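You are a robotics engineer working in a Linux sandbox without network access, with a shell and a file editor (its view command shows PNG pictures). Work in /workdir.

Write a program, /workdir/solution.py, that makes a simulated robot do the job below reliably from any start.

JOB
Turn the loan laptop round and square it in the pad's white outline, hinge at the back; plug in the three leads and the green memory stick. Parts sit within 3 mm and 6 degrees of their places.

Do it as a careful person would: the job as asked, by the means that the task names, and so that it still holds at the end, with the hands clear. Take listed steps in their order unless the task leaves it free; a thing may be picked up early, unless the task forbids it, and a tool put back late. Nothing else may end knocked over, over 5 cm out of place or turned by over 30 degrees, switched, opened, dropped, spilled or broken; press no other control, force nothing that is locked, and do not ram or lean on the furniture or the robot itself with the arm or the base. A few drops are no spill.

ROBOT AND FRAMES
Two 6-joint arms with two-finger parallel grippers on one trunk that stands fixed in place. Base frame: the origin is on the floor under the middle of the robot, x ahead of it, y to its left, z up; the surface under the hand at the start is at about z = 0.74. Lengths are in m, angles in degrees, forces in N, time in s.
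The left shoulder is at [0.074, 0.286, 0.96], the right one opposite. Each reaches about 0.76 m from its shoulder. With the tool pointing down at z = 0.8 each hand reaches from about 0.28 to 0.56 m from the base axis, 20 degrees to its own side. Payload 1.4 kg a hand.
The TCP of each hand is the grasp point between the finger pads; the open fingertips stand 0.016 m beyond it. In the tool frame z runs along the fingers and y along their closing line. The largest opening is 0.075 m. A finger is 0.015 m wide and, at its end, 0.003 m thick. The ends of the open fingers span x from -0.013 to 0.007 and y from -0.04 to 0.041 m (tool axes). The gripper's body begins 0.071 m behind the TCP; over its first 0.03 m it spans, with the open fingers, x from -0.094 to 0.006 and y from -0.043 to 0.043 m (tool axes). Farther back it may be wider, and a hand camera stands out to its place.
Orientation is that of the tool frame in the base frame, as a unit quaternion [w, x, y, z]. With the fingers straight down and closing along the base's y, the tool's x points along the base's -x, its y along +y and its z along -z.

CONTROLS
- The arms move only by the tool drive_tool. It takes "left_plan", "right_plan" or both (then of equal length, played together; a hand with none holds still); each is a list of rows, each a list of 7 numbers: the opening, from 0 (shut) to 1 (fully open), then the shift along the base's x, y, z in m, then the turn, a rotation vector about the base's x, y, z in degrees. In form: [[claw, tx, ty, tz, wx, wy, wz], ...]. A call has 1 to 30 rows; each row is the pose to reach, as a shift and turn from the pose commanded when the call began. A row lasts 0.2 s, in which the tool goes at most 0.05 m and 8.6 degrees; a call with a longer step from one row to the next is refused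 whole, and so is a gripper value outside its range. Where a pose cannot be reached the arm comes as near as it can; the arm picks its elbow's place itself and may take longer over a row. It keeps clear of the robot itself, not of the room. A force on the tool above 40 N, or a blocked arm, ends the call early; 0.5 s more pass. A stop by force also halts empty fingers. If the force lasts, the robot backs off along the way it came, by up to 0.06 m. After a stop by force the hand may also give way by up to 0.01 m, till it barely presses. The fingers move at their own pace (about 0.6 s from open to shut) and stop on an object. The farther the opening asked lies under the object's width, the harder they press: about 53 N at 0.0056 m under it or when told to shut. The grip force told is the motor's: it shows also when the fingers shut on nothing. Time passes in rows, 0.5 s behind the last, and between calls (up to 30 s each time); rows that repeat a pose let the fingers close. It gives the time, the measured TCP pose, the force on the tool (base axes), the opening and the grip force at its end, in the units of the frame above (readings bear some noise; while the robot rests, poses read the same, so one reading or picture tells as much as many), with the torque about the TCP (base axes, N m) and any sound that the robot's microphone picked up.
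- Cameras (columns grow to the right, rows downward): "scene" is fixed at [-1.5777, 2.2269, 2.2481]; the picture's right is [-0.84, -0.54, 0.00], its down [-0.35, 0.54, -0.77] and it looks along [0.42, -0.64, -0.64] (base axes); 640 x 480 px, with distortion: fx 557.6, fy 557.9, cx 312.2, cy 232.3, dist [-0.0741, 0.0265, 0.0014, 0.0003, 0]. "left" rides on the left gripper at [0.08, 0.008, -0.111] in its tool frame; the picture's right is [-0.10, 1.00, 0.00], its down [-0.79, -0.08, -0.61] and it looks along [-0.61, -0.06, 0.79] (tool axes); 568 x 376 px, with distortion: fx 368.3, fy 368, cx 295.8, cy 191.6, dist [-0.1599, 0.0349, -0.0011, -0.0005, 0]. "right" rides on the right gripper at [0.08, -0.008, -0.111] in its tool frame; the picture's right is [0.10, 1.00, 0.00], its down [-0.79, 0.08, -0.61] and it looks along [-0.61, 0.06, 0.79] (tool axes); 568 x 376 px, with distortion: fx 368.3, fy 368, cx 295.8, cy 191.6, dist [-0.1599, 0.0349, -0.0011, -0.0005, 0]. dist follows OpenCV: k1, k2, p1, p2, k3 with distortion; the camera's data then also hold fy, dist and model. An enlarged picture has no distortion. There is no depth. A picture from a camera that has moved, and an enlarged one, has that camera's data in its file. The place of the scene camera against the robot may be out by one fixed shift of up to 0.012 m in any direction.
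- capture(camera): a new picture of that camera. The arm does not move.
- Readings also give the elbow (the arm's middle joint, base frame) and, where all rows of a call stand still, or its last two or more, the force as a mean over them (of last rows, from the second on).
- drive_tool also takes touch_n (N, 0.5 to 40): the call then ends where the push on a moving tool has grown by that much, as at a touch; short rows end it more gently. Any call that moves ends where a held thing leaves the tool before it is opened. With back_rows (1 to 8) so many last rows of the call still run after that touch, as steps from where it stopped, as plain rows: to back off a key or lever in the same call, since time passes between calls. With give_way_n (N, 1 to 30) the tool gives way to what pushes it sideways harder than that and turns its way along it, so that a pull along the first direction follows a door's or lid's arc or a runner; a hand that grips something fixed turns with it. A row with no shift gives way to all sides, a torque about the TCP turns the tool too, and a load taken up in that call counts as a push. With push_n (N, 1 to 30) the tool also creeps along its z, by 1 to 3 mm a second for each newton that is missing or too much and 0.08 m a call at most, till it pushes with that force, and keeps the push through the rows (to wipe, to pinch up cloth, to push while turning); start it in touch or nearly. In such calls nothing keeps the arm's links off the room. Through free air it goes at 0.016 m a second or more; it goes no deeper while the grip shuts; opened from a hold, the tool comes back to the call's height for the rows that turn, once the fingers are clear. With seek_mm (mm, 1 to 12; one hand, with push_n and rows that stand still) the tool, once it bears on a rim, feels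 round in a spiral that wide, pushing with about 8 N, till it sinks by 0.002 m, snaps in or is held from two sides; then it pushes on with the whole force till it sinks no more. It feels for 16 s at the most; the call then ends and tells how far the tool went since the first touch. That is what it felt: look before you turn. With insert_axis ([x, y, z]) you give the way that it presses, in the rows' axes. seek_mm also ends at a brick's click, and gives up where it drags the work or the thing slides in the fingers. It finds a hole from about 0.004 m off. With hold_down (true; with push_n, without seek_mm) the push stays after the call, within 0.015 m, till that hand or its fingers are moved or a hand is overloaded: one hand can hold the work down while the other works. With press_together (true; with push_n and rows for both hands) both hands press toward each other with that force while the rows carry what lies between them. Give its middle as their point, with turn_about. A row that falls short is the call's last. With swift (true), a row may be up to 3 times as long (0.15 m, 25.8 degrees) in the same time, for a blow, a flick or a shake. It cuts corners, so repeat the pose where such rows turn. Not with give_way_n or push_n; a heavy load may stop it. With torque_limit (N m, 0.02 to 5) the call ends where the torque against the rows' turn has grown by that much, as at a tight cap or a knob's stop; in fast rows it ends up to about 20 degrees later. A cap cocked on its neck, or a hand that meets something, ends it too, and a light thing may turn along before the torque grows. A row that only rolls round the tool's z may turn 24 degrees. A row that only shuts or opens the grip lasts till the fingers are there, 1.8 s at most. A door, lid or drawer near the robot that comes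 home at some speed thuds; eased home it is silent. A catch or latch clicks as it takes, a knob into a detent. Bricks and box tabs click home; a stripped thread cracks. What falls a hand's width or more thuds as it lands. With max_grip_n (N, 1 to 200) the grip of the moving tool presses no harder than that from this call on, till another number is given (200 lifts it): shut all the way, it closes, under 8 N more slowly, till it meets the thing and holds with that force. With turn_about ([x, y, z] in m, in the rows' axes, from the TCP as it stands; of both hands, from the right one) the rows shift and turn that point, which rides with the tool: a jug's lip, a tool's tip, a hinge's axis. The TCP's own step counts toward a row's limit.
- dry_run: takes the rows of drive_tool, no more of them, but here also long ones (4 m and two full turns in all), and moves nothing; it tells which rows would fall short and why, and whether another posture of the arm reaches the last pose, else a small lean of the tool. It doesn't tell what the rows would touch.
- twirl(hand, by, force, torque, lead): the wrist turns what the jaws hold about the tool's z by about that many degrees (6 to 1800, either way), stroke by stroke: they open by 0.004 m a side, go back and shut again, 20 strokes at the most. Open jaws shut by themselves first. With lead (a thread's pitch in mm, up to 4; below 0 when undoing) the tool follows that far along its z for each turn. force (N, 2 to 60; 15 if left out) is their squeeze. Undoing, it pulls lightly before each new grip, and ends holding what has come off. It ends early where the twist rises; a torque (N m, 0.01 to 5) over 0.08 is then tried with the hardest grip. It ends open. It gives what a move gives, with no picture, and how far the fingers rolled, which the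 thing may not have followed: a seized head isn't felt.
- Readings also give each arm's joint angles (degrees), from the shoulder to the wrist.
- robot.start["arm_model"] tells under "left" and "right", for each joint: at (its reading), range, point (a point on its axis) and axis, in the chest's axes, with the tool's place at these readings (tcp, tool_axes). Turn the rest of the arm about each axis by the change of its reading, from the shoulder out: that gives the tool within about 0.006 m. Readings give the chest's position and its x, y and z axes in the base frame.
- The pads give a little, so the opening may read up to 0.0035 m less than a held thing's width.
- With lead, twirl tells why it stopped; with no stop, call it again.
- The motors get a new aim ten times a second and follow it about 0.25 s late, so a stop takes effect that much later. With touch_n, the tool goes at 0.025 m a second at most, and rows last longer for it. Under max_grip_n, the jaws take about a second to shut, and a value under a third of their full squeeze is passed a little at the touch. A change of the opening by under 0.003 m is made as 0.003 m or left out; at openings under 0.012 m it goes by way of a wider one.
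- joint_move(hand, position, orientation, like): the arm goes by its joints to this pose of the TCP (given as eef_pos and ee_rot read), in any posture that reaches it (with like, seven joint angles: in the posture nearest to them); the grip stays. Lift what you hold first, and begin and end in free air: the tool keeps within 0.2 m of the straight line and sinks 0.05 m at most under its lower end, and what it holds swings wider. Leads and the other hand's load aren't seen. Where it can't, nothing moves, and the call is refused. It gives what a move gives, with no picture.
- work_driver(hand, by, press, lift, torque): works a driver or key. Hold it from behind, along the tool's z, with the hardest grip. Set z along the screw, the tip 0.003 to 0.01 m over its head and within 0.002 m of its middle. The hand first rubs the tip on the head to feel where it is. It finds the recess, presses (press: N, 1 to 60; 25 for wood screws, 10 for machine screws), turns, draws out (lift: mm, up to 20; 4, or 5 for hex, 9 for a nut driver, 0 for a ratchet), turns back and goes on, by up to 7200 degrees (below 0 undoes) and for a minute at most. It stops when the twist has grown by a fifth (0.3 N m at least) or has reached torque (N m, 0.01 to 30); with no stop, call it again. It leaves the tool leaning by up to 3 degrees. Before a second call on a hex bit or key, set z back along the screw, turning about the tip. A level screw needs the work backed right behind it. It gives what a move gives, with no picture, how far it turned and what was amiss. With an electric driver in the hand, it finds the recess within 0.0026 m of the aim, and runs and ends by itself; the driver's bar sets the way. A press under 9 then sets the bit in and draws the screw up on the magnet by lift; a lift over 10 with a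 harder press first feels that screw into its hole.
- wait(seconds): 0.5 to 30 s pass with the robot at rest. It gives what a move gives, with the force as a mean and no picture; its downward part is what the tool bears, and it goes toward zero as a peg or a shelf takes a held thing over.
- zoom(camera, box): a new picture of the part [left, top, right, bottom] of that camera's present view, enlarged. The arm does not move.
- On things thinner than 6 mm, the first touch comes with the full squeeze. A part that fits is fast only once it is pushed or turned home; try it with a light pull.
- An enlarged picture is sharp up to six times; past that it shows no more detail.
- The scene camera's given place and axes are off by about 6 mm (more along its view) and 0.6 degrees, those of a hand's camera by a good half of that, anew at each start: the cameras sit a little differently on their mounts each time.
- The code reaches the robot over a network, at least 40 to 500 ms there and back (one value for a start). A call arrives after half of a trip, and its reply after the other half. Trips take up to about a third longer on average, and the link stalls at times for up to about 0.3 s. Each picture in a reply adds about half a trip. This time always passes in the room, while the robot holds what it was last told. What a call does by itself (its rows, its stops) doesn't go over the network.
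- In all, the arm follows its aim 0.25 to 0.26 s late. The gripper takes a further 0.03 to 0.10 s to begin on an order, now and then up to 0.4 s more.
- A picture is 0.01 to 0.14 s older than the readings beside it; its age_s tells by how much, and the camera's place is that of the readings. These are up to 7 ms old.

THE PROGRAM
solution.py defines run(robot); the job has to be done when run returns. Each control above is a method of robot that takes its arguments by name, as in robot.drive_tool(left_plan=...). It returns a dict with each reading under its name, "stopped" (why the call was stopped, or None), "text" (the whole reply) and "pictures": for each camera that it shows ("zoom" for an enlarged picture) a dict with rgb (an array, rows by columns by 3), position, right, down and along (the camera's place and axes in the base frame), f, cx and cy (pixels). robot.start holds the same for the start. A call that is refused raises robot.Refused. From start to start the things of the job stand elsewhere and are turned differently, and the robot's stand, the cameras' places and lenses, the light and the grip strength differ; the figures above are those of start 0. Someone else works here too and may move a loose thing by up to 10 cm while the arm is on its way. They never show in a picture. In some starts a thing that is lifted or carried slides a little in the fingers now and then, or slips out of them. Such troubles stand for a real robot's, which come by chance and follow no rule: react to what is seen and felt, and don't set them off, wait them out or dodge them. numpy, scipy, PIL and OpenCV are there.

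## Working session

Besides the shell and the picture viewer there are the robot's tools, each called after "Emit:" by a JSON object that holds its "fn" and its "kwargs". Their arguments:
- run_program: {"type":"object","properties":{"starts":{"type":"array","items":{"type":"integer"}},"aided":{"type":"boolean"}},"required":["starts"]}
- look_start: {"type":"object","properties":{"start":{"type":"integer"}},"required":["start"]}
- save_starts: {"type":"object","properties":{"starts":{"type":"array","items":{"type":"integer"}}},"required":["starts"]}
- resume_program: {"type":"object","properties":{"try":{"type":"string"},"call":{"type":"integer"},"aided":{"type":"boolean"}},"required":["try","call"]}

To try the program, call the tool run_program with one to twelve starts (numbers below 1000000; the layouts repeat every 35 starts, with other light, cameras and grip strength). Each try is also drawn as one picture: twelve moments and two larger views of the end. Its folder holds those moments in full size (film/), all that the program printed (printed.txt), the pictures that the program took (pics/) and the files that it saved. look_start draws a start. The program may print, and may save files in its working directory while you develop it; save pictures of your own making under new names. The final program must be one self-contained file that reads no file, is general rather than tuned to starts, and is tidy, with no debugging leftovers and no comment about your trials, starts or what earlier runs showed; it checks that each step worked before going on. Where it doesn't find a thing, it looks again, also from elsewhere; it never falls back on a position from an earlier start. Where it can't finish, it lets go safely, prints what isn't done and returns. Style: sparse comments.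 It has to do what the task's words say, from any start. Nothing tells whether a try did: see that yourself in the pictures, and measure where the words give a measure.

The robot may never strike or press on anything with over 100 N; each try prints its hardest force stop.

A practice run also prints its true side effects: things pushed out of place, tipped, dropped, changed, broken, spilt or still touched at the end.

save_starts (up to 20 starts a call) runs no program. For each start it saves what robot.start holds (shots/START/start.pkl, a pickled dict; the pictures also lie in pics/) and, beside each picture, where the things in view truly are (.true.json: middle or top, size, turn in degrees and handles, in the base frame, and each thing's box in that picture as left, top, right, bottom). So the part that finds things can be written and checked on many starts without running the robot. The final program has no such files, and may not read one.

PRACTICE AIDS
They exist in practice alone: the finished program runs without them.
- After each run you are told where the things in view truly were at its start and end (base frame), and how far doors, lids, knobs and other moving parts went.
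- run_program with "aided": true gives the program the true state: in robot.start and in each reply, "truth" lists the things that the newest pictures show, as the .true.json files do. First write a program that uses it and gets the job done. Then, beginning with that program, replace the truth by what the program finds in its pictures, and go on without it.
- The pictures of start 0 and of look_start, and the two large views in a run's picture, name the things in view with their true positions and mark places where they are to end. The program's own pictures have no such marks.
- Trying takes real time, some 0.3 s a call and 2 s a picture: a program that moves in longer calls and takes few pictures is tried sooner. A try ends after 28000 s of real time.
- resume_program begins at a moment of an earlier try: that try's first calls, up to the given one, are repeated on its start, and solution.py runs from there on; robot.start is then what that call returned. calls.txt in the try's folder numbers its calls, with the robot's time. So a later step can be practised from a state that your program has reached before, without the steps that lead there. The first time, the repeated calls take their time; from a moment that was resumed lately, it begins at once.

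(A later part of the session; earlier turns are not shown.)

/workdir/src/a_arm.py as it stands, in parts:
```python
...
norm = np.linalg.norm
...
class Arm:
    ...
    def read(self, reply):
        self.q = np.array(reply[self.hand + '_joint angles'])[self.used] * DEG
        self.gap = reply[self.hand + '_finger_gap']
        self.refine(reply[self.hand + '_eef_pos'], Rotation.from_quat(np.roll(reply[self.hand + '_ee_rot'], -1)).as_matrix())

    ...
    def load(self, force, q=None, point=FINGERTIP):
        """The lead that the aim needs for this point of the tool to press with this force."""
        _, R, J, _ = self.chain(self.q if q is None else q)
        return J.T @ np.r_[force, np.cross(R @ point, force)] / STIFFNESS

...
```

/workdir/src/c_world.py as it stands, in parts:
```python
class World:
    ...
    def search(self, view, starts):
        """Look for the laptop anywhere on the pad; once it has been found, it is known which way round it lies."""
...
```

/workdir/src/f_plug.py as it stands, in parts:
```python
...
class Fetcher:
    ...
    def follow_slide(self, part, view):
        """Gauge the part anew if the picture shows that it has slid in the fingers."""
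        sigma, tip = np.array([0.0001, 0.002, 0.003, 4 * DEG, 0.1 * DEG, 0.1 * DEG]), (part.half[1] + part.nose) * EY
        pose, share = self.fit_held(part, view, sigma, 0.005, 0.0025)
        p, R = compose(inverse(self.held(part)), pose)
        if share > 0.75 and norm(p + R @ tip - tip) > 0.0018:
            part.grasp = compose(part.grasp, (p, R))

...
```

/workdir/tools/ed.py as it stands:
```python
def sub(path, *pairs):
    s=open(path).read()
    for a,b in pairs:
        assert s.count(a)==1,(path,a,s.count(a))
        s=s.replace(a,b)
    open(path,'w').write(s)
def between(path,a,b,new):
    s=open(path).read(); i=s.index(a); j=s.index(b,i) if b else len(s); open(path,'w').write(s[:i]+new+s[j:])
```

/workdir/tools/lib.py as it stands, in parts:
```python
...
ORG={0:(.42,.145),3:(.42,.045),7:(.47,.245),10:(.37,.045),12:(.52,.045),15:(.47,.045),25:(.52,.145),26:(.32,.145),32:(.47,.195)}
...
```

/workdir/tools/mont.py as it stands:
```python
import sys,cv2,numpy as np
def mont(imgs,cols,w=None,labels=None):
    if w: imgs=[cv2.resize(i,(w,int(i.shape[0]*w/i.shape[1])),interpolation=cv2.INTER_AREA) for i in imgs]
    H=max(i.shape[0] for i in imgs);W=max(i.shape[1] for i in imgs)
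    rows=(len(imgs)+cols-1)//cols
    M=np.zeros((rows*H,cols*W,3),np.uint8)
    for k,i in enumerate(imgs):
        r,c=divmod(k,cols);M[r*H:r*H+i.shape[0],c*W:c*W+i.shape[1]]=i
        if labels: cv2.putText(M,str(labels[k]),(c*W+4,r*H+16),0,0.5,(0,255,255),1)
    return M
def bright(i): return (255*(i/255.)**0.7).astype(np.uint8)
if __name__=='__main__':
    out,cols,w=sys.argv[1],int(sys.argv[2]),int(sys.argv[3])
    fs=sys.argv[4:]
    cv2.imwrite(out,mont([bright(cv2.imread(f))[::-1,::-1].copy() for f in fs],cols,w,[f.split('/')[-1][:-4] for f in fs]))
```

Emit:
{"fn": "run_program", "kwargs": {"starts": [46,49,50,52,54,55,59,63,65,66,68,69], "aided": true}}

```text
start 46: the program ran to its end; ended at 499 s after 348 calls; force stops 0; side effects: none; picture: runs/029_start46/film.png
truly, at the start (base frame, m): loan laptop middle [0.433, 0.291, 0.751], turned 104.0 degrees; white screen plug middle [0.468, -0.221, 0.745], turned 1.0 degrees; green memory stick middle [0.359, -0.266, 0.745], turned -14.0 degrees; loan laptop lid middle [0.435, 0.292, 0.764], turned to -0.0 degrees (shut 0.0, open 110.0)
truly, at the end (base frame, m): loan laptop middle [0.472, 0.094, 0.751], turned -90.0 degrees; black power plug middle [0.556, -0.082, 0.752], turned 3.0 degrees; yellow network plug middle [0.503, -0.081, 0.752], turned 1.0 degrees; white screen plug middle [0.451, -0.084, 0.752], turned 0.0 degrees; green memory stick middle [0.399, -0.085, 0.752], turned 0.0 degrees; white screen lead middle [0.586, -0.279, 0.743]
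truly, parts that move: loan laptop lid turns from 0 (shut) to 110 (open) degrees: -0 at the start, -0 to -0 on the way, -0 at the end
END lap [ 1.4 -0.5] 0.3 true (array([ 2., -1.]), 0.0) [1, 1, 1, 1] 499 s 348 calls b15+ y15+ w15+ g15+ strokes 11 picks 4 scans 6

start 49: the program ran to its end; ended at 484 s after 373 calls; force stops 0; side effects: none; picture: runs/029_start49/film.png
truly, at the start (base frame, m): loan laptop middle [0.397, 0.17, 0.751], turned 146.0 degrees; black power plug middle [0.507, -0.088, 0.746], turned -1.0 degrees; yellow network plug middle [0.436, -0.135, 0.746], turned -8.0 degrees; white screen plug middle [0.385, -0.076, 0.745], turned -6.0 degrees; green memory stick middle [0.297, -0.155, 0.745], turned 35.0 degrees; loan laptop lid middle [0.398, 0.171, 0.764], turned to -0.0 degrees (shut 0.0, open 110.0); white screen lead middle [0.5, -0.245, 0.743]; yellow network lead middle [0.545, -0.229, 0.743]; black power lead middle [0.585, -0.159, 0.743]
truly, at the end (base frame, m): loan laptop middle [0.372, 0.195, 0.751], turned -90.0 degrees; green memory stick middle [0.299, 0.015, 0.752], turned 1.0 degrees; loan laptop lid middle [0.37, 0.195, 0.764], turned to -0.0 degrees (shut 0.0, open 110.0); white screen lead middle [0.488, -0.18, 0.744]
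truly, parts that move: loan laptop lid turns from 0 (shut) to 110 (open) degrees: -0 at the start, -0 to -0 on the way, -0 at the end
END lap [ 1.5 -0.1] 0.4 true (array([2., 0.]), 0.0) [1, 1, 1, 1] 484 s 373 calls SLIDE b12- b24- b18+ y15+ w9+ g15+ strokes 9 picks 4 scans 6

start 50: the program ran to its end; ended at 697 s after 385 calls; force stops 0; side effects: none; picture: runs/029_start50/film.png
truly, at the start (base frame, m): loan laptop middle [0.506, 0.166, 0.751], turned 86.0 degrees; black power plug middle [0.611, -0.268, 0.746], turned 2.0 degrees; yellow network plug middle [0.516, -0.24, 0.746], turned 4.0 degrees; white screen plug middle [0.445, -0.285, 0.745], turned -1.0 degrees; green memory stick middle [0.383, -0.231, 0.745], turned 32.0 degrees; loan laptop lid middle [0.507, 0.166, 0.764], turned to -0.0 degrees (shut 0.0, open 110.0); white screen lead middle [0.592, -0.422, 0.743]; yellow network lead middle [0.638, -0.356, 0.743]; black power lead middle [0.691, -0.324, 0.743]
truly, at the end (base frame, m): loan laptop middle [0.47, 0.045, 0.751], turned -90.0 degrees; black power plug middle [0.553, -0.132, 0.752], turned 3.0 degrees; yellow network plug middle [0.5, -0.13, 0.752], turned 1.0 degrees; white screen plug middle [0.448, -0.133, 0.752], turned 0.0 degrees; green memory stick middle [0.396, -0.134, 0.752], turned 0.0 degrees; white screen lead middle [0.586, -0.328, 0.744]
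truly, parts that move: loan laptop lid turns from 0 (shut) to 110 (open) degrees: -0 at the start, -0 to -0 on the way, -0 at the end
END lap [-0.4 -0.5] -0.3 true (array([-0.,  0.]), 0.0) [1, 1, 1, 1] 697 s 385 calls b15+ y15+ w12+ g15+ strokes 12 picks 5 scans 5

start 52: the program ran to its end; ended at 566 s after 355 calls; force stops 0; side effects: none; picture: runs/029_start52/film.png
truly, at the start (base frame, m): loan laptop middle [0.445, 0.339, 0.751], turned 71.0 degrees; black power plug middle [0.572, -0.086, 0.746], turned 8.0 degrees; yellow network plug middle [0.447, -0.109, 0.746], turned 0.0 degrees; white screen plug middle [0.369, -0.129, 0.745], turned 7.0 degrees; green memory stick middle [0.314, -0.15, 0.745], turned -25.0 degrees; loan laptop lid middle [0.446, 0.338, 0.764], turned to -0.0 degrees (shut 0.0, open 110.0); white screen lead middle [0.538, -0.266, 0.743]; yellow network lead middle [0.582, -0.21, 0.743]; black power lead middle [0.642, -0.161, 0.743]
truly, at the end (base frame, m): loan laptop middle [0.42, 0.195, 0.751], turned -90.0 degrees; black power plug middle [0.503, 0.018, 0.752], turned 3.0 degrees; yellow network plug middle [0.45, 0.02, 0.752], turned 1.0 degrees; white screen plug middle [0.398, 0.017, 0.752], turned 0.0 degrees; green memory stick middle [0.346, 0.016, 0.753], turned 0.0 degrees; loan laptop lid middle [0.419, 0.195, 0.764], turned to -0.0 degrees (shut 0.0, open 110.0); white screen lead middle [0.538, -0.18, 0.743]
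truly, parts that move: loan laptop lid turns from 0 (shut) to 110 (open) degrees: -0 at the start, -0 to -0 on the way, -0 at the end
END lap [-0.  -0.3] 0.0 true (array([-0.,  0.]), 0.0) [1, 1, 1, 1] 566 s 355 calls b18+ y15+ w9+ g15+ strokes 12 picks 4 scans 5

start 54: the program ran to its end; ended at 440 s after 339 calls; force stops 0; side effects: none; picture: runs/029_start54/film.png
truly, at the start (base frame, m): loan laptop middle [0.478, 0.242, 0.751], turned -153.0 degrees; black power plug middle [0.625, -0.232, 0.746], turned 7.0 degrees; yellow network plug middle [0.527, -0.235, 0.746], turned 0.0 degrees; white screen plug middle [0.462, -0.191, 0.745], turned 2.0 degrees; green memory stick middle [0.329, -0.175, 0.745], turned -1.0 degrees; loan laptop lid middle [0.478, 0.243, 0.764], turned to -0.0 degrees (shut 0.0, open 110.0); white screen lead middle [0.597, -0.352, 0.743]; yellow network lead middle [0.645, -0.33, 0.743]; black power lead middle [0.701, -0.283, 0.743]
truly, at the end (base frame, m): loan laptop middle [0.47, 0.095, 0.751], turned -90.0 degrees; black power plug middle [0.553, -0.082, 0.752], turned 3.0 degrees; yellow network plug middle [0.501, -0.08, 0.752], turned 1.0 degrees; white screen plug middle [0.449, -0.083, 0.752], turned 0.0 degrees; green memory stick middle [0.396, -0.084, 0.752], turned 0.0 degrees; white screen lead middle [0.586, -0.278, 0.743]; loan laptop lid middle [0.469, 0.095, 0.764], turned to -0.0 degrees (shut 0.0, open 110.0)
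truly, parts that move: loan laptop lid turns from 0 (shut) to 110 (open) degrees: -0 at the start, -0 to -0 on the way, -0 at the end
END lap [-0.3  0.2] 0.1 true (array([-0.,  0.]), 0.0) [1, 1, 1, 1] 440 s 339 calls b15+ y12+ w12+ g15+ strokes 8 picks 4 scans 7

start 55: the program ran to its end; ended at 509 s after 344 calls; force stops 0; side effects: none; picture: runs/029_start55/film.png
truly, at the start (base frame, m): loan laptop middle [0.414, 0.198, 0.751], turned 135.0 degrees; black power plug middle [0.567, -0.177, 0.746], turned -7.0 degrees; yellow network plug middle [0.429, -0.158, 0.746], turned -6.0 degrees; white screen plug middle [0.381, -0.197, 0.745], turned 6.0 degrees; green memory stick middle [0.287, -0.197, 0.745], turned 23.0 degrees; loan laptop lid middle [0.415, 0.198, 0.764], turned to -0.0 degrees (shut 0.0, open 110.0); yellow network lead middle [0.575, -0.253, 0.743]; white screen lead middle [0.541, -0.327, 0.743]; black power lead middle [0.642, -0.228, 0.743]
truly, at the end (base frame, m): loan laptop middle [0.42, 0.146, 0.751], turned -90.0 degrees; black power plug middle [0.504, -0.031, 0.752], turned 3.0 degrees; yellow network plug middle [0.451, -0.029, 0.752], turned 0.0 degrees; white screen plug middle [0.399, -0.033, 0.751], turned 1.0 degrees; green memory stick middle [0.347, -0.034, 0.751], turned 0.0 degrees; loan laptop lid middle [0.419, 0.146, 0.764], turned to -0.0 degrees (shut 0.0, open 110.0); white screen lead middle [0.536, -0.228, 0.743]
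truly, parts that move: loan laptop lid turns from 0 (shut) to 110 (open) degrees: -0 at the start, -0 to -0 on the way, -0 at the end
END lap [0.1 0.8] 0.1 true (array([-0.,  1.]), 0.0) [1, 1, 1, 1] 509 s 344 calls b12+ y15+ w27- w15+ g15+ strokes 9 picks 4 scans 5

start 59: the program ran to its end; ended at 420 s after 283 calls; force stops 0; side effects: none; picture: runs/029_start59/film.png
truly, at the start (base frame, m): loan laptop middle [0.418, 0.39, 0.751], turned -53.0 degrees; black power plug middle [0.462, -0.092, 0.746], turned -3.0 degrees; yellow network plug middle [0.419, -0.052, 0.746], turned -4.0 degrees; white screen plug middle [0.335, -0.035, 0.745], turned 8.0 degrees; loan laptop lid middle [0.417, 0.389, 0.764], turned to -0.0 degrees (shut 0.0, open 110.0); white screen lead middle [0.492, -0.195, 0.743]; yellow network lead middle [0.538, -0.161, 0.743]; chair base leaflet middle [0.729, -0.61, 0.873], turned -90.0 degrees; loan desk leaflet middle [0.732, 0.357, 0.873], turned -91.0 degrees; black power lead middle [0.574, -0.124, 0.743]
truly, at the end (base frame, m): loan laptop middle [0.369, 0.245, 0.751], turned -90.0 degrees; white screen plug middle [0.348, 0.066, 0.752], turned 0.0 degrees; green memory stick middle [0.296, 0.065, 0.751], turned 0.0 degrees; loan laptop lid middle [0.368, 0.245, 0.764], turned to -0.0 degrees (shut 0.0, open 110.0); white screen lead middle [0.489, -0.13, 0.744]
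truly, parts that move: loan laptop lid turns from 0 (shut) to 110 (open) degrees: -0 at the start, -0 to -0 on the way, -0 at the end
END lap [ 0.3 -0.1] 0.2 true (array([-1.,  0.]), 0.0) [1, 1, 1, 1] 420 s 283 calls b9+ y18+ w15+ g12+ strokes 4 picks 4 scans 6

start 63: the program ran to its end; ended at 529 s after 406 calls; force stops 0; side effects: none; picture: runs/029_start63/film.png
truly, at the start (base frame, m): loan laptop middle [0.449, 0.44, 0.751], turned -65.0 degrees; black power plug middle [0.505, -0.078, 0.746], turned -7.0 degrees; yellow network plug middle [0.468, -0.054, 0.746], turned -4.0 degrees; white screen plug middle [0.405, -0.043, 0.745], turned 7.0 degrees; green memory stick middle [0.266, -0.069, 0.745], turned 9.0 degrees; loan laptop lid middle [0.448, 0.44, 0.764], turned to -0.0 degrees (shut 0.0, open 110.0); white screen lead middle [0.546, -0.203, 0.743]; yellow network lead middle [0.588, -0.162, 0.743]; loan desk leaflet middle [0.775, 0.39, 0.873], turned -90.0 degrees; chair base leaflet middle [0.779, -0.61, 0.873], turned -90.0 degrees
truly, at the end (base frame, m): loan laptop middle [0.42, 0.246, 0.751], turned -90.0 degrees; black power plug middle [0.502, 0.069, 0.752], turned 2.0 degrees; yellow network plug middle [0.45, 0.071, 0.752], turned 1.0 degrees; white screen plug middle [0.398, 0.068, 0.752], turned 0.0 degrees; green memory stick middle [0.346, 0.067, 0.752], turned 0.0 degrees; loan laptop lid middle [0.419, 0.246, 0.764], turned to -0.0 degrees (shut 0.0, open 110.0)
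truly, parts that move: loan laptop lid turns from 0 (shut) to 110 (open) degrees: -0 at the start, -0 to -0 on the way, -0 at the end
Trouble: the laptop has moved
END lap [0.8 1.5] -0.2 true (array([-0.,  1.]), 0.0) [1, 1, 1, 1] 529 s 406 calls b9- b12+ y15+ w12+ g15+ strokes 11 picks 4 scans 6

start 65: the program ran to its end; ended at 434 s after 310 calls; force stops 0; side effects: none; picture: runs/029_start65/film.png
truly, at the start (base frame, m): loan laptop middle [0.419, 0.202, 0.751], turned -10.0 degrees; black power plug middle [0.489, -0.143, 0.746], turned -7.0 degrees; yellow network plug middle [0.426, -0.146, 0.746], turned -2.0 degrees; white screen plug middle [0.335, -0.14, 0.745], turned 2.0 degrees; green memory stick middle [0.265, -0.168, 0.745], turned -24.0 degrees; white screen lead middle [0.491, -0.273, 0.743]; yellow network lead middle [0.545, -0.234, 0.743]; loan laptop lid middle [0.419, 0.2, 0.764], turned to -0.0 degrees (shut 0.0, open 110.0); black power lead middle [0.583, -0.18, 0.743]
truly, at the end (base frame, m): loan laptop middle [0.37, 0.196, 0.751], turned -90.0 degrees; white screen plug middle [0.349, 0.018, 0.752], turned 0.0 degrees; green memory stick middle [0.297, 0.016, 0.752], turned 0.0 degrees; loan laptop lid middle [0.369, 0.196, 0.764], turned to -0.0 degrees (shut 0.0, open 110.0); white screen lead middle [0.486, -0.178, 0.743]
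truly, parts that move: loan laptop lid turns from 0 (shut) to 110 (open) degrees: -0 at the start, -0 to -0 on the way, -0 at the end
END lap [0.4 1.1] 0.2 true (array([-0.,  1.]), 0.0) [1, 1, 1, 1] 433 s 310 calls b15+ y15+ w12+ g15+ strokes 9 picks 4 scans 6

start 66: the program ran to its end; ended at 456 s after 324 calls; force stops 0; side effects: none; picture: runs/029_start66/film.png
truly, at the start (base frame, m): loan laptop middle [0.396, 0.148, 0.751], turned 130.0 degrees; black power plug middle [0.507, -0.164, 0.746], turned 5.0 degrees; yellow network plug middle [0.401, -0.133, 0.746], turned -8.0 degrees; white screen plug middle [0.342, -0.134, 0.745], turned 3.0 degrees; loan laptop lid middle [0.397, 0.149, 0.764], turned to -0.0 degrees (shut 0.0, open 110.0); white screen lead middle [0.492, -0.296, 0.743]; yellow network lead middle [0.528, -0.245, 0.743]; black power lead middle [0.59, -0.222, 0.743]; loan desk leaflet middle [0.736, 0.259, 0.873], turned -90.0 degrees
truly, at the end (base frame, m): loan laptop middle [0.371, 0.145, 0.751], turned -90.0 degrees; black power plug middle [0.454, -0.032, 0.752], turned 3.0 degrees; green memory stick middle [0.297, -0.035, 0.751], turned 0.0 degrees; loan laptop lid middle [0.37, 0.145, 0.764], turned to -0.0 degrees (shut 0.0, open 110.0); white screen lead middle [0.489, -0.231, 0.744]; yellow network lead middle [0.53, -0.181, 0.744]
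truly, parts that move: loan laptop lid turns from 0 (shut) to 110 (open) degrees: -0 at the start, -0 to -0 on the way, -0 at the end
END lap [ 1.  -0.3] -0.1 true (array([ 1., -0.]), 0.0) [1, 1, 1, 1] 456 s 324 calls b15+ y15+ w12+ g15+ strokes 10 picks 4 scans 5

start 68: the program ran to its end; ended at 669 s after 460 calls; force stops 0; side effects: none; picture: runs/029_start68/film.png
truly, at the start (base frame, m): loan laptop middle [0.447, 0.293, 0.751], turned 84.0 degrees; black power plug middle [0.504, -0.103, 0.746], turned 6.0 degrees; yellow network plug middle [0.432, -0.128, 0.746], turned -3.0 degrees; white screen plug middle [0.391, -0.108, 0.745], turned 4.0 degrees; green memory stick middle [0.353, -0.144, 0.745], turned 5.0 degrees; loan laptop lid middle [0.448, 0.293, 0.764], turned to -0.0 degrees (shut 0.0, open 110.0); white screen lead middle [0.543, -0.259, 0.743]; yellow network lead middle [0.577, -0.213, 0.743]; black power lead middle [0.62, -0.155, 0.743]
truly, at the end (base frame, m): loan laptop middle [0.42, 0.196, 0.751], turned -90.0 degrees; white screen plug middle [0.399, 0.017, 0.752], turned 0.0 degrees; green memory stick middle [0.347, 0.017, 0.752], turned 0.0 degrees; loan laptop lid middle [0.419, 0.196, 0.764], turned to -0.0 degrees (shut 0.0, open 110.0); white screen lead middle [0.538, -0.179, 0.744]
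truly, parts that move: loan laptop lid turns from 0 (shut) to 110 (open) degrees: -0 at the start, -0 to -0 on the way, -0 at the end
END lap [0.8 1.1] 0.2 true (array([-0.,  1.]), 0.0) [1, 1, 1, 1] 669 s 460 calls SLIDE b15+ y12+ SLIDE w12- w12- w27- w12- SLIDE w12+ g12+ strokes 12 picks 4 scans 5

start 69: the program ran to its end; ended at 449 s after 329 calls; force stops 0; side effects: none; picture: runs/029_start69/film.png
truly, at the start (base frame, m): loan laptop middle [0.45, 0.112, 0.751], turned -159.0 degrees; black power plug middle [0.531, -0.129, 0.746], turned 5.0 degrees; yellow network plug middle [0.478, -0.182, 0.746], turned 0.0 degrees; white screen plug middle [0.383, -0.13, 0.745], turned 1.0 degrees; green memory stick middle [0.304, -0.153, 0.745], turned 11.0 degrees; loan laptop lid middle [0.449, 0.113, 0.764], turned to -0.0 degrees (shut 0.0, open 110.0); white screen lead middle [0.538, -0.291, 0.743]; yellow network lead middle [0.595, -0.279, 0.743]; black power lead middle [0.627, -0.201, 0.743]
truly, at the end (base frame, m): loan laptop middle [0.42, 0.146, 0.751], turned -90.0 degrees; black power plug middle [0.503, -0.031, 0.752], turned 3.0 degrees; yellow network plug middle [0.451, -0.029, 0.752], turned 1.0 degrees; white screen plug middle [0.398, -0.032, 0.752], turned 0.0 degrees; green memory stick middle [0.346, -0.033, 0.752], turned 0.0 degrees; loan laptop lid middle [0.419, 0.146, 0.764], turned to -0.0 degrees (shut 0.0, open 110.0); white screen lead middle [0.539, -0.229, 0.744]
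truly, parts that move: loan laptop lid turns from 0 (shut) to 110 (open) degrees: -0 at the start, -0 to -0 on the way, -0 at the end
END lap [0.5 1.4] -0.1 true (array([-0.,  1.]), 0.0) [1, 1, 1, 1] 448 s 329 calls b12+ y15+ w12- w12+ g15+ strokes 7 picks 4 scans 5
```

```bash
cd /workdir; ./sh 029_start49 1 600 'creep\| look \|  F ' | grep -A32 '=== black' | cut -c1-150; echo; ./sh 029_start68 1 600 'creep\| look \|  F ' | grep -A80 '=== black' | cut -c1-150
```

```text
95 ===== black power lead
105 scan [ -15.2 -414.7 288.8] 0.67
 fit 109 black 0.92 [-0.3 1.2 -0.5] [-0.1 0. -0.3]
109 hover [ 135.6 -282.5 5.2] ([ 136.4, -279.8, 4.1], -1) ([ 137., -283., 5.], -1.0, 90) (30, 0, False)
114 take True 0.0121 [ 137.5 -285.8 -2.4] miss [ 1.1 -1. 0. ]
115 held [ 137.6 -279.8 4.1] ([ 139., -283., 6.], -1.0, 90) nose [ 54.1 -93.5 -5.3]
 fit 116 black 1.0 [-0. -1.5 -0.1] [-0. 0. -0.]
116 gauged [ 137.9 -281. 5.4] ([ 139., -283., 6.], -1.0, 90)
119 held [ 84.5 -214.5 13.5] ([ 85., -217., 12.], 0.0, 90) nose [ 0. -29.6 0.8]
 fit 120 black 1.0 [-0. 0.3 1.9] [0.7 0. 0. ]
120 SLIDE [-1.2 0. -1.5]
126 held [ 83.8 -191.7 13.5] ([ 85., -194., 12.], 0.0, 89) nose [-0.3 -6.2 3. ]
131 lined [0. 0.] [3.4 0.8 1. ] twist 0 q [ 32.1 51.6 81.6 28.6 62.7 -52.6]
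132 F 2 [2.2 3. 1.8] [ 2.6 -1.5 0.4] [1.1 0.7 0.8] []
133 F 2 [1.9 3. 1.3] [-3.3 -4.3 1.4] [0. 2.1 1.4] []
134 F 2 [1.9 3.2 1.4] [ 1. -3.3 1.3] [1.1 2. 1.6] []
135 F 2 [1.8 3.4 1.2] [ 0.8 -5.2 2. ] [ 0.4 1.8 -0.2] []
136 F 2 [1.7 3.5 1.1] [-2. -5.9 3.4] [0.5 1.1 0.2] []
137 F 4 [1.1 4. 0.9] [-1.1 -8.1 3. ] [-0.8 2. 0.4] []
138 F 6 [1.1 4.8 1.2] [ -2.8 -10.7 4.7] [-0.8 3.1 0.9] []
139 F 9 [0.7 6. 1.7] [ -3.3 -13.6 2.9] [1.5 7. 4. ] []
140 F 12 [0.5 7.2 2.3] [ -0.8 -15.5 3.6] [ 1.3 10.4 5.6] []
141 F 0 [2.3 2. 1.3] [-0.4 -1.3 -0.7] [-0.8 2. 2.8] []
141 PRESS black MISS [1.7 1.9] [2.3 2. 1.3]
144 held [ 83.3 -214.1 9.9] ([ 82., -214., 7.], 1.0, 89) nose [ -3. -27.4 -1.9]
 fit 145 black 1.0 [-0. -0.3 -1.3] [-0.4 -0. 0. ]
151 held [ 85.2 -192.5 13.2] ([ 87., -195., 13.], 0.0, 90) nose [ 2.5 -7.2 3.5]
154 lined [0. 0.] [0.9 0.8 1. ] twist 0 q [ 32.3 51.4 82. 28.7 62.6 -52.8]
155 F 2 [0.7 3.2 0.8] [-2.8 -4.8 1. ] [ 0.5 1.8 -1.2] []
156 F 2 [0.7 3.2 0.8] [-3. -5.1 1.5] [-0.3 1.8 -0.6] []
157 F 2 [0.6 3.2 0.7] [-2.9 -4.9 2.4] [ 0.2 1. -0.9] []
158 F 2 [0.7 3.2 0.6] [-3.3 -5.2 2.5] [-0.9 1.8 -0.7] []
159 F 2 [0.4 3.4 0.3] [-1.9 -4.1 4.2] [-0.6 1.6 -1. ] []

144 ===== black power lead
154 scan [ -70.2 -398.3 260.7] 0.59
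 fit 158 black 0.91 [-0.2 1.4 -0.6] [-0. -0. -0.4]
158 hover [ 81.7 -297.3 5.4] ([ 83.6, -293.8, 3.7], 5) ([ 84., -298., 5.], 6.0, 90) (30, 0, False)
163 take True 0.012 [ 83.6 -300.1 -2.7] miss [-0.4 -1.3 0.1]
164 held [ 83.1 -293.8 3.7] ([ 84., -297., 6.], 5.0, 90) nose [ -1.5 -109.5 -6.4]
 fit 165 black 1.0 [0. 0.5 0. ] [ 0. 0. -0.]
165 gauged [ 84. -295.1 5.5] ([ 84., -297., 6.], 5.0, 90)
168 held [ 80.7 -214. 12.8] ([ 81., -217., 12.], 0.0, 90) nose [ -3. -30.6 0.2]
 fit 169 black 0.91 [-0. 0.3 1.8] [ 0.6 0. -0. ]
169 SLIDE [-1.2 0. -1.5]
175 held [ 83.4 -190.6 13.8] ([ 84., -193., 12.], 0.0, 90) nose [ 0.9 -6.4 2.4]
177 lined [0. 0.] [ 0.1 0.6 -0.1] twist 4 q [ 30.4 60.3 65.3 36.9 66.1 -59. ]
178 F 2 [-0.4 2.2 0.6] [-1.8 -3.3 0.8] [ 0.3 1.3 -0.3] []
179 F 2 [-0.5 2.3 0.4] [-3.3 -5.3 1.6] [0.7 1. 0.2] []
180 F 2 [-0.4 2.5 0.4] [-3.4 -5.8 2.2] [-0.8 1.8 -0.8] []
181 F 2 [-0.3 2.3 0.4] [-4.1 -5.2 2. ] [0.2 1.8 0.7] []
182 F 2 [-0.4 2.3 0.4] [-1.6 -4.7 4.2] [ 0.1 1.3 -0.1] []
183 F 4 [-0.6 3.1 0.5] [-5.6 -7.9 3.9] [2. 2.2 0.4] []
184 F 6 [-0.9 4. 0.8] [-4.1 -9.2 3.3] [0.8 3.6 1.2] []
185 F 9 [-1.3 5.1 1.3] [ -3.9 -11. 1.5] [1.2 6.2 3.9] []
186 F 12 [-1. 6.9 2.2] [ -3.4 -15. 3.4] [1. 8.5 4. ] []
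187 F 15 [-1. 15.9 3.8] [ -3.6 -16.5 5.5] [-0.1 11.8 4.4] ['snap']
188 F 0 [ 0.2 10.4 2.2] [ 0.1 -2. 2.9] [-0.6 0.9 3.2] []
188 PRESS black IN [-0.4 1.2] [ 0.2 10.4 2.2]
 fit 194 black 0.6 [-0.3 1.8 -0.1] [-0.2 -0. 1.1]
194 seen_home black True ([ 83., -176., 11.], 0.0, 90)
194 ===== yellow network lead
204 scan [-120. -368.5 287.5] 0.71
 fit 208 yellow 1.0 [-0.1 -0.2 0.3] [ 0.1 -0. -0.5]
208 hover [ 12.9 -325.1 4.6] ([ 11. , -321.4, 4. ], -3) ([ 11.9, -324.5, 5. ], -3.0, 90) (30, 0, False)
213 take True 0.014 [ 10.9 -328.2 -1.8] miss [ 0.2 -1.7 0.3]
214 held [ 11.3 -321.5 4. ] ([ 11.9, -324.5, 5. ], -3.0, 90) nose [ -18.7 -133.3 -6.4]
 fit 215 yellow 1.0 [ 0. -0.1 0. ] [ 0.1 0. -0. ]
215 gauged [ 11.6 -321.9 5. ] ([ 11.9, -324.5, 5. ], -3.0, 90)
218 held [ 30.8 -214.8 11.1] ([ 31. , -219.5, 9. ], 0.0, 90) nose [ -0.7 -29.2 -2.2]
 fit 219 yellow 1.0 [ 0. -0. -0.] [ 0.5 0. -0. ]
225 held [ 31.9 -194.8 14.8] ([ 32. , -197.5, 15. ], 0.0, 90) nose [ 1.1 -7.4 4.2]
230 lined [0. 0.] [-0.7 1.9 -0. ] twist 0 q [ 32.6 52.5 80. 32. 64.4 -55.3]
231 F 2 [-0.1 5. 0.5] [-5.3 -3.6 0.9] [ 1.1 -0.3 -0.8] []
232 F 2 [-0.1 5.2 0.5] [-4.2 -3.9 1.7] [1.4 0.6 0.1] []
233 F 4 [-0.3 6.8 0.8] [-2.4 -6.8 1.7] [-0.3 1.9 0.6] []
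234 F 6 [-0.7 10.3 1.2] [-4.2 -7.4 0.7] [1.3 3.5 0.2] []
235 F 9 [-0.7 13. 1.5] [-2.5 -9.7 2.4] [-1.6 6.7 1.7] []
236 F 12 [-0.9 18.7 2.2] [ -2. -11.9 0. ] [1.2 8.4 5.4] ['snap']
237 F 0 [ 0.1 14.6 1. ] [ 1.4 -0.5 0.6] [1.8 1.1 1.9] []
237 PRESS yellow IN [-0.1 1.3] [ 0.1 14.6 1. ]
 fit 243 yellow 0.97 [-0.3 0.5 -0.1] [-0.1 -0.1 0. ]
243 seen_home yellow True ([ 31. , -175.5, 11. ], 0.0, 90)
243 ===== white screen lead
253 scan [-187.6 -370.8 290.5] 0.7
 fit 257 white 0.96 [-0.1 0.9 -0.2] [-0.1 -0. -0.2]
257 hover [ -28.3 -301.9 3.9] ([ -30. , -298.9, 3. ], 4) ([ -29.1, -301.3, 4. ], 4.0, 90) (30, 0, False)
262 take True 0.013 [ -29.8 -305.1 -1.7] miss [-0.1 -1.1 0.3]
263 held [ -30.2 -298.9 3. ] ([ -29.1, -301.3, 4. ], 3.0, 90) nose [ -9.9 -117.2 -7.6]
 fit 264 white 0.93 [0. 0.5 0. ] [-0. -0. 0.]
264 gauged [ -29.8 -298.8 4. ] ([ -29.1, -301.3, 4. ], 3.0, 90)
267 held [ -24.1 -212.2 9.9] ([ -24. , -215.2, 8. ], 0.0, 90) nose [ -3.4 -31.8 -2.6]
 fit 268 white 0.92 [-0. 0.3 2. ] [ 1.1 -0. 0. ]
268 SLIDE [-1.3 0. -1.6]
274 held [ -22.8 -188.8 13.4] ([ -23. , -190.2, 11. ], 0.0, 89) nose [-1.7 -8. 2.3]
280 lined [0. 0.] [ 0.6 0.5 -0.6] twist 0 q [ 37.2 45.2 94.1 24. 66.9 -51. ]
281 F 2 [0.2 1.3 0.3] [ 1.7 -3.2 -0.2] [ 0.4 1.2 -0.2] []
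282 F 4 [0.1 1.8 0.3] [-0.7 -5.7 1.6] [ 0. 1.4 -0.4] []
283 F 6 [0.1 2.5 0.6] [-2.1 -9. 1.4] [0.2 2. 1.6] []
284 F 9 [-0.2 3.6 0.8] [-1. -9.6 1.3] [0.8 6.2 3.1] []
285 F 12 [-0. 4.6 1.4] [ -0.9 -13.6 1. ] [0.7 8. 4.1] []
286 F 0 [ 0.8 0.5 -0.1] [ 0.4 -1.2 -1. ] [1. 0.9 1.2] []
286 PRESS white MISS [0.2 0.8] [ 0.8 0.5 -0.1]
289 held [ -23.6 -209.1 8.3] ([ -25. , -209.3, 6. ], 0.0, 89) nose [ -2.7 -27.6 -2.6]
 fit 290 white 0.92 [-0. 0.1 0.5] [ 0.2 -0. 0. ]
296 held [ -21.9 -188.6 13.2] ([ -22. , -190.2, 11. ], 0.0, 89) nose [-0.8 -7.4 2.1]
302 lined [ 0. -0.3] [ 0.6 0.6 -1.1] twist 0 q [ 37.2 45.4 94.1 23.9 66.8 -50.8]
303 F 2 [ 0.5 1.2 -0.7] [ 1.2 -2.2 0.2] [1.1 1. 1.6] []
304 F 4 [ 0.3 1.8 -0.7] [-1.3 -6.3 -0.1] [0.3 1.8 0.1] []
305 F 6 [ 0.1 2.6 -0.1] [-0.7 -7.5 1.1] [1.1 3.6 1.5] []
306 F 9 [-0. 3.8 -0. ] [ -2.9 -13. 1.1] [0.3 6.5 2.1] []
307 F 12 [-0. 4.7 0.4] [ -0.3 -13.7 2.7] [0.7 8.4 2.4] []
308 F 0 [ 0.6 0.8 -0.9] [-0.5 -0.3 0. ] [0.7 1.7 2.7] []
308 PRESS white MISS [ 0.5 -0.2] [ 0.6 0.8 -0.9]
311 held [ -21.9 -209.5 9. ] ([ -23. , -209.3, 7. ], 0.0, 89) nose [ -1.7 -28.1 -2.2]
```

View /workdir/runs/029_start68/fits0.png

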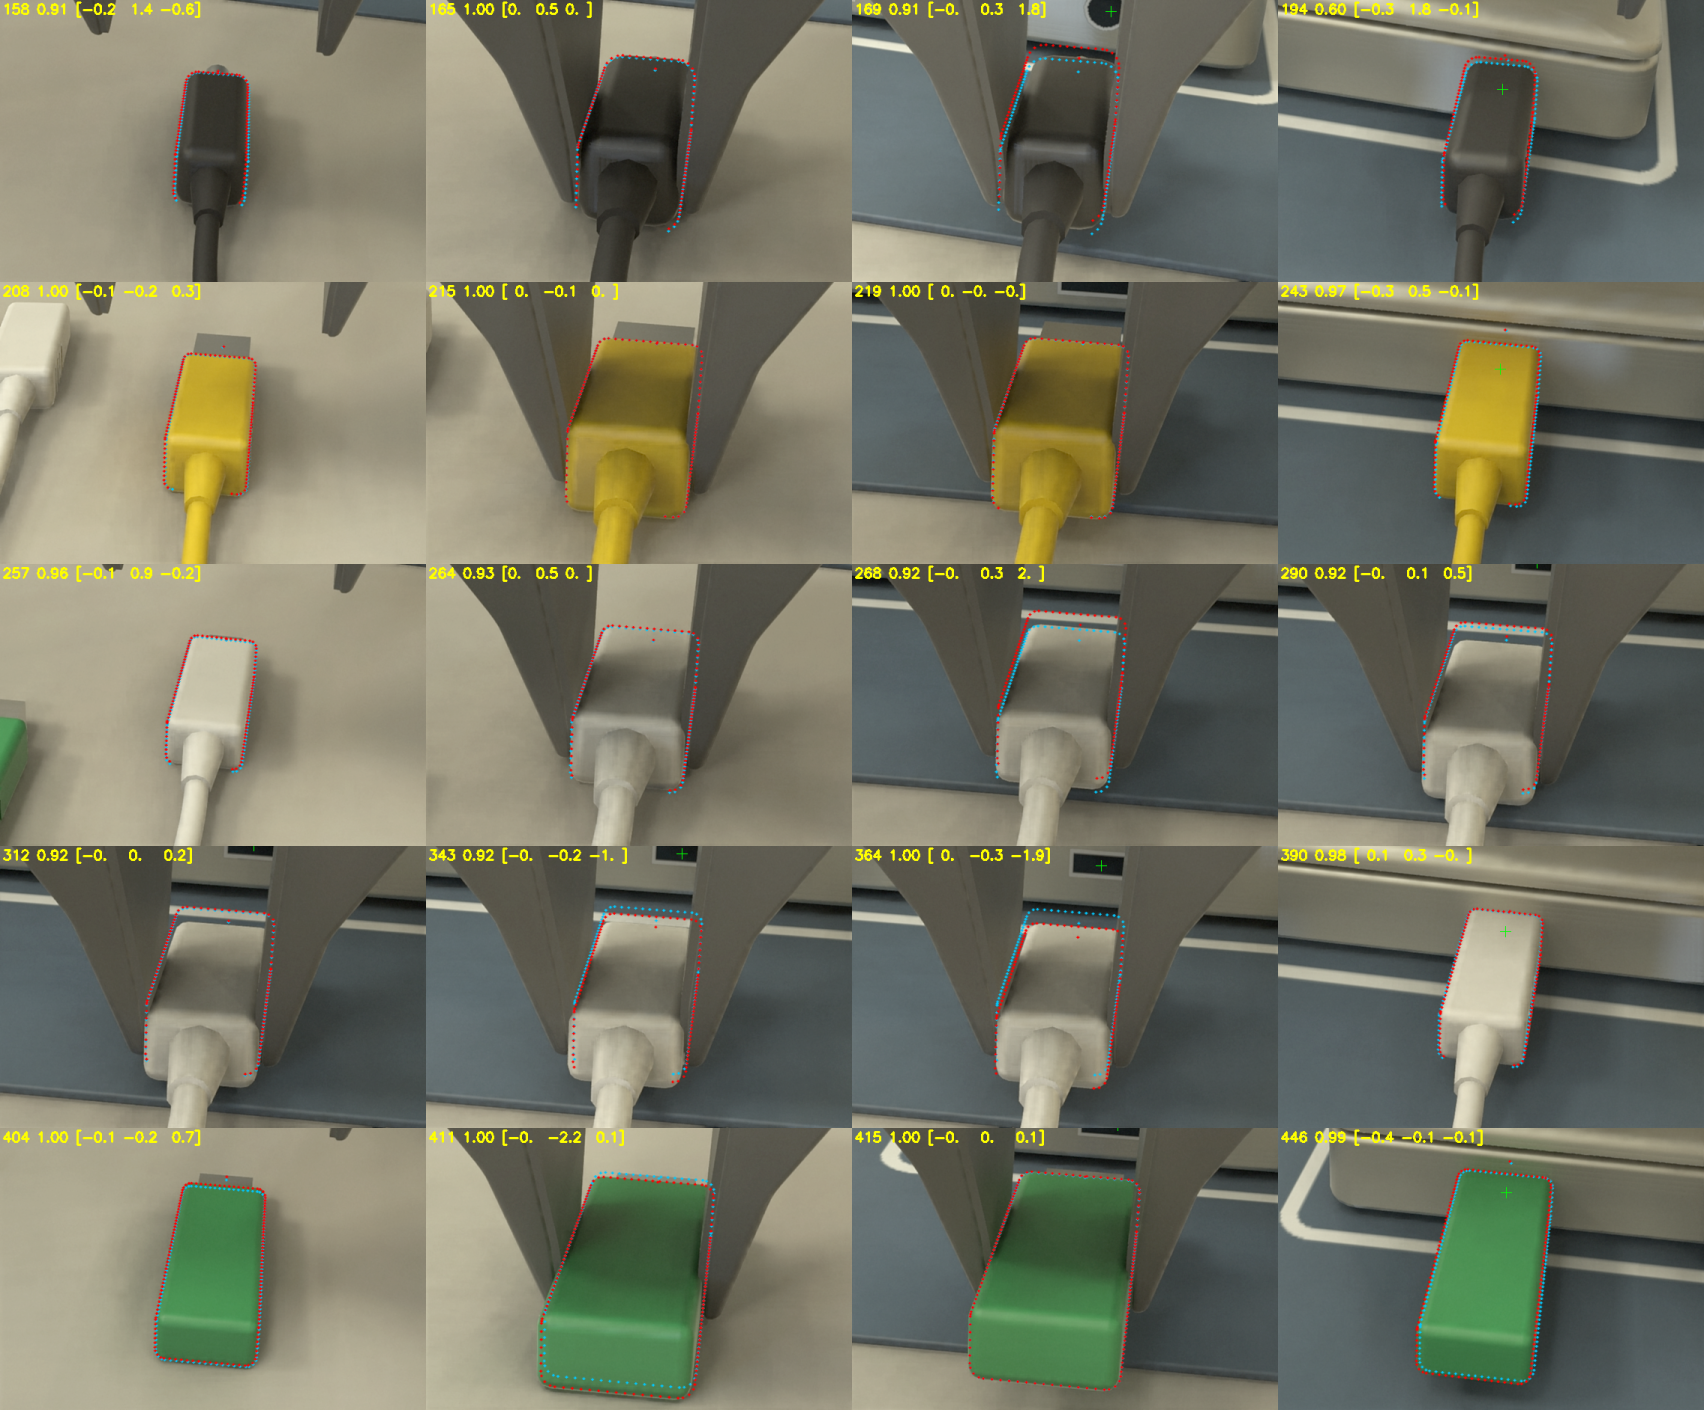

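```bash
cd /workdir && cat > /tmp/ed4.py <<'E'
from ed import *
sub('src/f_plug.py',("if share > 0.75 and norm(p + R @ tip - tip) > 0.0018:","if share > 0.75 and (p + R @ tip)[2] < -0.0013:"),
("shows that it has slid in the fingers","shows that it has sunk in the fingers"))
E
./py /tmp/ed4.py; ./mk
echo "line-up fits, z shift and pitch:"; for d in runs/02[89]_*; do grep -A1 "held" $d/trace.txt | grep " fit" | sed 's/[][]/ /g' | awk -v d=$d '$4>0.75 && $7+0.0175*$8*25 < -0.7 {print d,$0}'; done
./sh 029_start55 1 600 'creep\| look ' | grep -A32 '=== white' | tail -24 | cut -c1-120; ./sh 029_start63 1 600 'creep' | grep -A42 '=== black' | head -48 | cut -c1-130
```

```text
line-up fits, z shift and pitch:
runs/029_start49      fit 145 black 1.0  -0.  -0.3 -1.3   -0.4 -0.   0.  
runs/029_start49      fit 172 black 1.0  -0.  -0.2 -1.1   -0.4 -0.   0.  
runs/029_start52      fit 249 white 1.0   0.  -0.1 -0.7   -0.3  0.  -0.  
runs/029_start55      fit 222 white 1.0   0.  -0.1 -0.6   -0.6  0.  -0.  
runs/029_start68      fit 343 white 0.92  -0.  -0.2 -1.     0. -0.  0. 
runs/029_start68      fit 364 white 1.0   0.  -0.3 -1.9   -0.8 -0.  -0.  
 fit 222 white 1.0 [ 0. -0.1 -0.6] [-0.6 0. -0. ]
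228 held [ -22.1 -188.8 12.6] ([ -22. , -192.2, 13. ], 0.0, 90) nose [-0.3 -7.6 1.9]
234 lined [0. 0.] [ 1.1 1. -0.6] twist 0 q [ 31.4 38.3 106.9 16.7 62.8 -53.5]
235 F 2 [2.1 3.2 0.9] [ 2.1 -1.8 0.3] [ 0.9 2.2 -0.2] []
236 F 2 [1.9 3.1 0. ] [-0.4 -2.1 1.4] [-0.6 1.2 0.5] []
237 F 2 [ 1.7 3.1 -0.1] [-1.3 -3.8 1. ] [-0.8 1. 0.4] []
238 F 2 [ 1.1 3.3 -0.3] [-1.1 -5. 1.2] [0. 1.9 0.7] []
239 F 2 [ 1.4 2.8 -0.5] [-2. -3.2 1.4] [0.3 1. 1.5] []
240 F 4 [ 0.6 4.2 -0.2] [-1.6 -5.2 1.5] [0.4 0.6 2. ] []
241 F 6 [0.3 5.1 0.1] [-1.8 -8.3 2.7] [-0.3 2.9 1.1] []
242 F 9 [0.1 6.4 0.4] [ -2.4 -12.2 2.6] [0.4 7.5 3.2] []
243 F 12 [0.1 7.6 1.2] [ 2.9 -13.6 5.6] [0.8 9.4 2. ] []
244 F 15 [0. 8.4 0.9] [ 0.3 -17.2 4. ] [ 0.4 12.8 7.1] []
245 F 18 [0.1 9.6 1.7] [ 0.2 -20.3 3.6] [-1.1 15.8 6.4] []
246 F 21 [ 0.2 10.6 1.9] [ -3.5 -25.6 3.4] [-0.4 18.6 7.5] []
247 F 24 [ 0.1 11.7 2.4] [ -2.5 -26.7 2.6] [-0.9 21.1 9.8] []
248 F 27 [-0.3 12.9 2.8] [ -3.8 -30.9 2.6] [-0.7 23.2 10.3] []
249 F 0 [ 0.8 3.5 -0.1] [ 0.1 -2.1 3.3] [-0.1 3.2 2.6] []
249 PRESS white MISS [1.4 0.3] [ 0.8 3.5 -0.1]
252 held [ -23.1 -211.7 11.1] ([ -25. , -213.3, 10. ], 0.0, 92) nose [ -1.9 -30.2 -0. ]
 fit 253 white 1.0 [-0. -0.1 -0.1] [ 0.7 -0. 0. ]
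259 held [ -24.1 -187.7 12.5] ([ -23. , -190.2, 13. ], 0.0, 92) nose [-1.8 -6.7 1.8]
266 lined [-0.3 0. ] [-0.1 0.6 -0.8] twist 0 q [ 31.6 38.2 107. 16.9 63. -53.4]
267 F 2 [-0.3 1.8 0.5] [ 0.8 -1.1 -0.6] [-1.7 1.3 0. ] []
87 ===== black power lead
90 look left 1 1 0 lap [0.4 0.7] 0.3 true ([1., 1.], 0.0)
97 look right 1 1 0 lap [0.4 0.8] 0.3 true ([1., 1.], 0.0)
97 scan [ -62.2 -393.4 262.7] 0.61
100 look right 1 1 0 lap [0.5 0.8] 0.3 true ([1., 1.], 0.0)
 fit 101 black 0.96 [-0.5 1.6 -0.7] [-0.1 0. -0.2]
101 hover [ 86.4 -322.4 5.1] ([ 85.3, -316.5, 4.1], -7) ([ 85., -323., 5.], -7.0, 90) (38, 0, False)
106 take True 0.0122 [ 85.3 -322.5 -0.3] miss [ 0.7 -1. 2.1]
107 look right 0 0 0 lap [0.5 0.8] 0.3 true ([1., 1.], 0.0)
107 held [ 86.1 -316.7 4.1] ([ 84., -323., 6.], -7.0, 90) nose [ 5. -132.2 -7.2]
 fit 108 black 0.0 [-0. 0. 0.] [ 0. -0. 0.]
108 gauged [ 85.6 -316.8 5.5] ([ 84., -323., 6.], -7.0, 90)
111 look right 1 1 2 lap [0.7 1.5] 0.3 true ([1., 1.], 0.0)
111 held [ 80.8 -213.2 11.3] ([ 78., -220., 8.], 0.0, 89) nose [ -2.1 -32.9 -2.1]
 fit 112 black 0.55 [-0. 0. 0.4] [0.1 0. 0. ]
118 look right 1 1 2 lap [0.8 1.5] 0.3 true ([1., 1.], 0.0)
118 held [ 84.6 -190.9 13. ] ([ 81., -194., 12.], 0.0, 90) nose [ 1.2 -7.4 2.1]
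122 lined [0. 0.] [0.5 0.6 0.6] twist 4 q [ 33.5 63. 62.5 30.5 62.3 -55.4]
123 F 2 [0.9 2.7 1.9] [-1.2 -3.3 0.9] [1.5 1.2 0.8] []
124 F 2 [1.1 3. 1.6] [-3.4 -4.8 1.1] [1.2 2.1 0.5] []
125 F 2 [2.3 3.7 1.1] [-4.9 -6.3 0.6] [1.5 1.7 0. ] []
126 F 2 [2. 3.7 1.3] [ 0.5 -1.9 1.3] [2.4 1.9 1.5] []
127 F 2 [1.9 4. 1.1] [-2.1 -5.2 2.1] [1.1 1.7 1. ] []
128 F 4 [1.5 5. 1.8] [-0.2 -6.1 1.5] [-1.3 2.2 0.8] []
129 F 6 [3.2 8.6 2.5] [-1.7 -7.3 0.2] [0.1 4.2 1.9] []
130 F 9 [ 3.1 11.1 3.4] [ -2. -11.3 1. ] [1.8 7. 3.2] []
131 F 0 [4.1 7.2 1.9] [ 1.3 -0.8 1.8] [-1.1 2. 0.8] []
131 PRESS black MISS [1.9 1.6] [4.1 7.2 1.9]
134 look right 0 0 0 lap [0.8 1.5] 0.3 true ([ -2., -13.], -3.0)
134 held [ 77.5 -200.2 11.4] ([ 71., -199., 11.], 2.0, 91) nose [ -7. -15.9 1.5]
 fit 135 black 0.45 [-0. 0.2 1.7] [0.6 0. 0. ]
141 look right 0 0 0 lap [0.8 1.5] 0.3 true ([ -2., -14.], -3.0)
141 held [ 75.8 -196.5 12.1] ([ 71., -200., 11.], 0.0, 89) nose [ -7.8 -12. 0.9]
153 lined [0. 0.] [ -6.1 -13.4 1.6] twist 4 q [ 32.4 61.3 64.9 32.1 61.6 -56.6]
154 F 2 [ -5.9 -12.9 2.2] [ 1.6 -0.2 1.5] [-0.1 -0.3 0.2] []
155 F 2 [ -6.7 -11.6 1.3] [-5. -3.8 1.9] [-1.2 0.5 -0.4] []
156 F 2 [ -6.7 -11.7 1.3] [-5.7 -4.5 1.5] [-0.3 0.2 -0.4] []
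157 F 2 [ -2.7 -10.4 1.4] [-7.6 -5.6 2.3] [-1.4 -0.2 0.2] []
158 F 2 [-4. -9.4 2.4] [ 2.2 -0.9 1.6] [-0.1 0.4 0.3] []
159 F 4 [-3.2 -8.1 1.8] [-5.2 -6.1 2.1] [-0.2 0.1 -0.2] []
160 F 6 [ 0.9 -2.3 2.6] [-4.5 -7.6 0. ] [1.7 2.4 1.6] []
161 F 9 [0.6 1.4 3.1] [ -4.4 -11.9 0.7] [1.3 4.2 3.4] []
162 F 12 [0.7 4.8 3.8] [ -3.8 -14.6 3.1] [-1.1 6.7 2.7] ['snap']
```

```bash
cd /workdir && cat > /tmp/t7.py <<'E'
from lib import *
import re
rows=[]
for d in sorted(glob.glob('runs/02[789]_*')):
    s=int(d.split('start')[1]); t=open(d+'/printed.txt').read()
    m=re.search(r'END lap \[\s*(\S+)\s+(\S+)\s*\] (\S+)',t); est=np.array([float(m[1]),float(m[2])])
    log=pickle.load(open(d+'/log.pkl','rb')); T={}
    for n,k,r in log:
        for x in r.get('truth') or []: T[x['name']]=x
    L=T['loan laptop']; tr=(np.array(L['centre'][:2])-ORG[s%35])*1000
    rows.append(np.r_[est,tr]); print(s,est,tr,L['yaw'],end=' | ')
rows=np.array(rows); e=rows[:,2:]-rows[:,:2]; np.set_printoptions(precision=2)
print('\ntrue-est mean',e.mean(0),'sd',e.std(0),'max true',norm(rows[:,2:],axis=1).max()); print(L)
E
./py /tmp/t7.py
```

```text
102 [0.9 1.3] [0. 1.] -90.0 | 115 [ 0.1 -0.6] [0. 0.] -90.0 | 44 [0.2 0.1] [0. 0.] -90.0 | 48 [1.7 0.3] [2. 0.] -90.0 | 51 [ 0.  -0.6] [ 0. -1.] -90.0 | 58 [-0.2 -0.7] [0. 0.] -90.0 | 73 [-1.   0.1] [-1.  0.] -89.0 | 99 [0.3 0.5] [0. 0.] -90.0 | 37 [0.6 0.3] [0. 0.] -90.0 | 39 [1.3 0.6] [1. 0.] -90.0 | 41 [ 0.6 -0.3] [0. 0.] -90.0 | 43 [-0.1  0.7] [-1.  0.] -90.0 | 45 [-0.3 -1.4] [ 0. -1.] -90.0 | 48 [-0.2  0.6] [0. 0.] -90.0 | 51 [1.3 0.2] [1. 0.] -90.0 | 73 [0.1 0.7] [0. 1.] -90.0 | 46 [ 1.4 -0.5] [ 2. -1.] -90.0 | 49 [ 1.5 -0.1] [2. 0.] -90.0 | 50 [-0.4 -0.5] [0. 0.] -90.0 | 52 [-0.  -0.3] [0. 0.] -90.0 | 54 [-0.3  0.2] [0. 0.] -90.0 | 55 [0.1 0.8] [0. 1.] -90.0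 | 59 [ 0.3 -0.1] [-1.  0.] -90.0 | 63 [0.8 1.5] [0. 1.] -90.0 | 65 [0.4 1.1] [0. 1.] -90.0 | 66 [ 1.  -0.3] [1. 0.] -90.0 | 68 [0.8 1.1] [0. 1.] -90.0 | 69 [0.5 1.4] [0. 1.] -90.0 | 
true-est mean [-0.19 -0.07] sd [0.47 0.39] max true 2.2360679774997916
{'name': 'loan laptop', 'centre': [0.42, 0.146, 0.751], 'size': [0.323, 0.221, 0.019], 'yaw': -90.0, 'tilt': 0, 'foot_top_z': [0.741, 0.76]}
```

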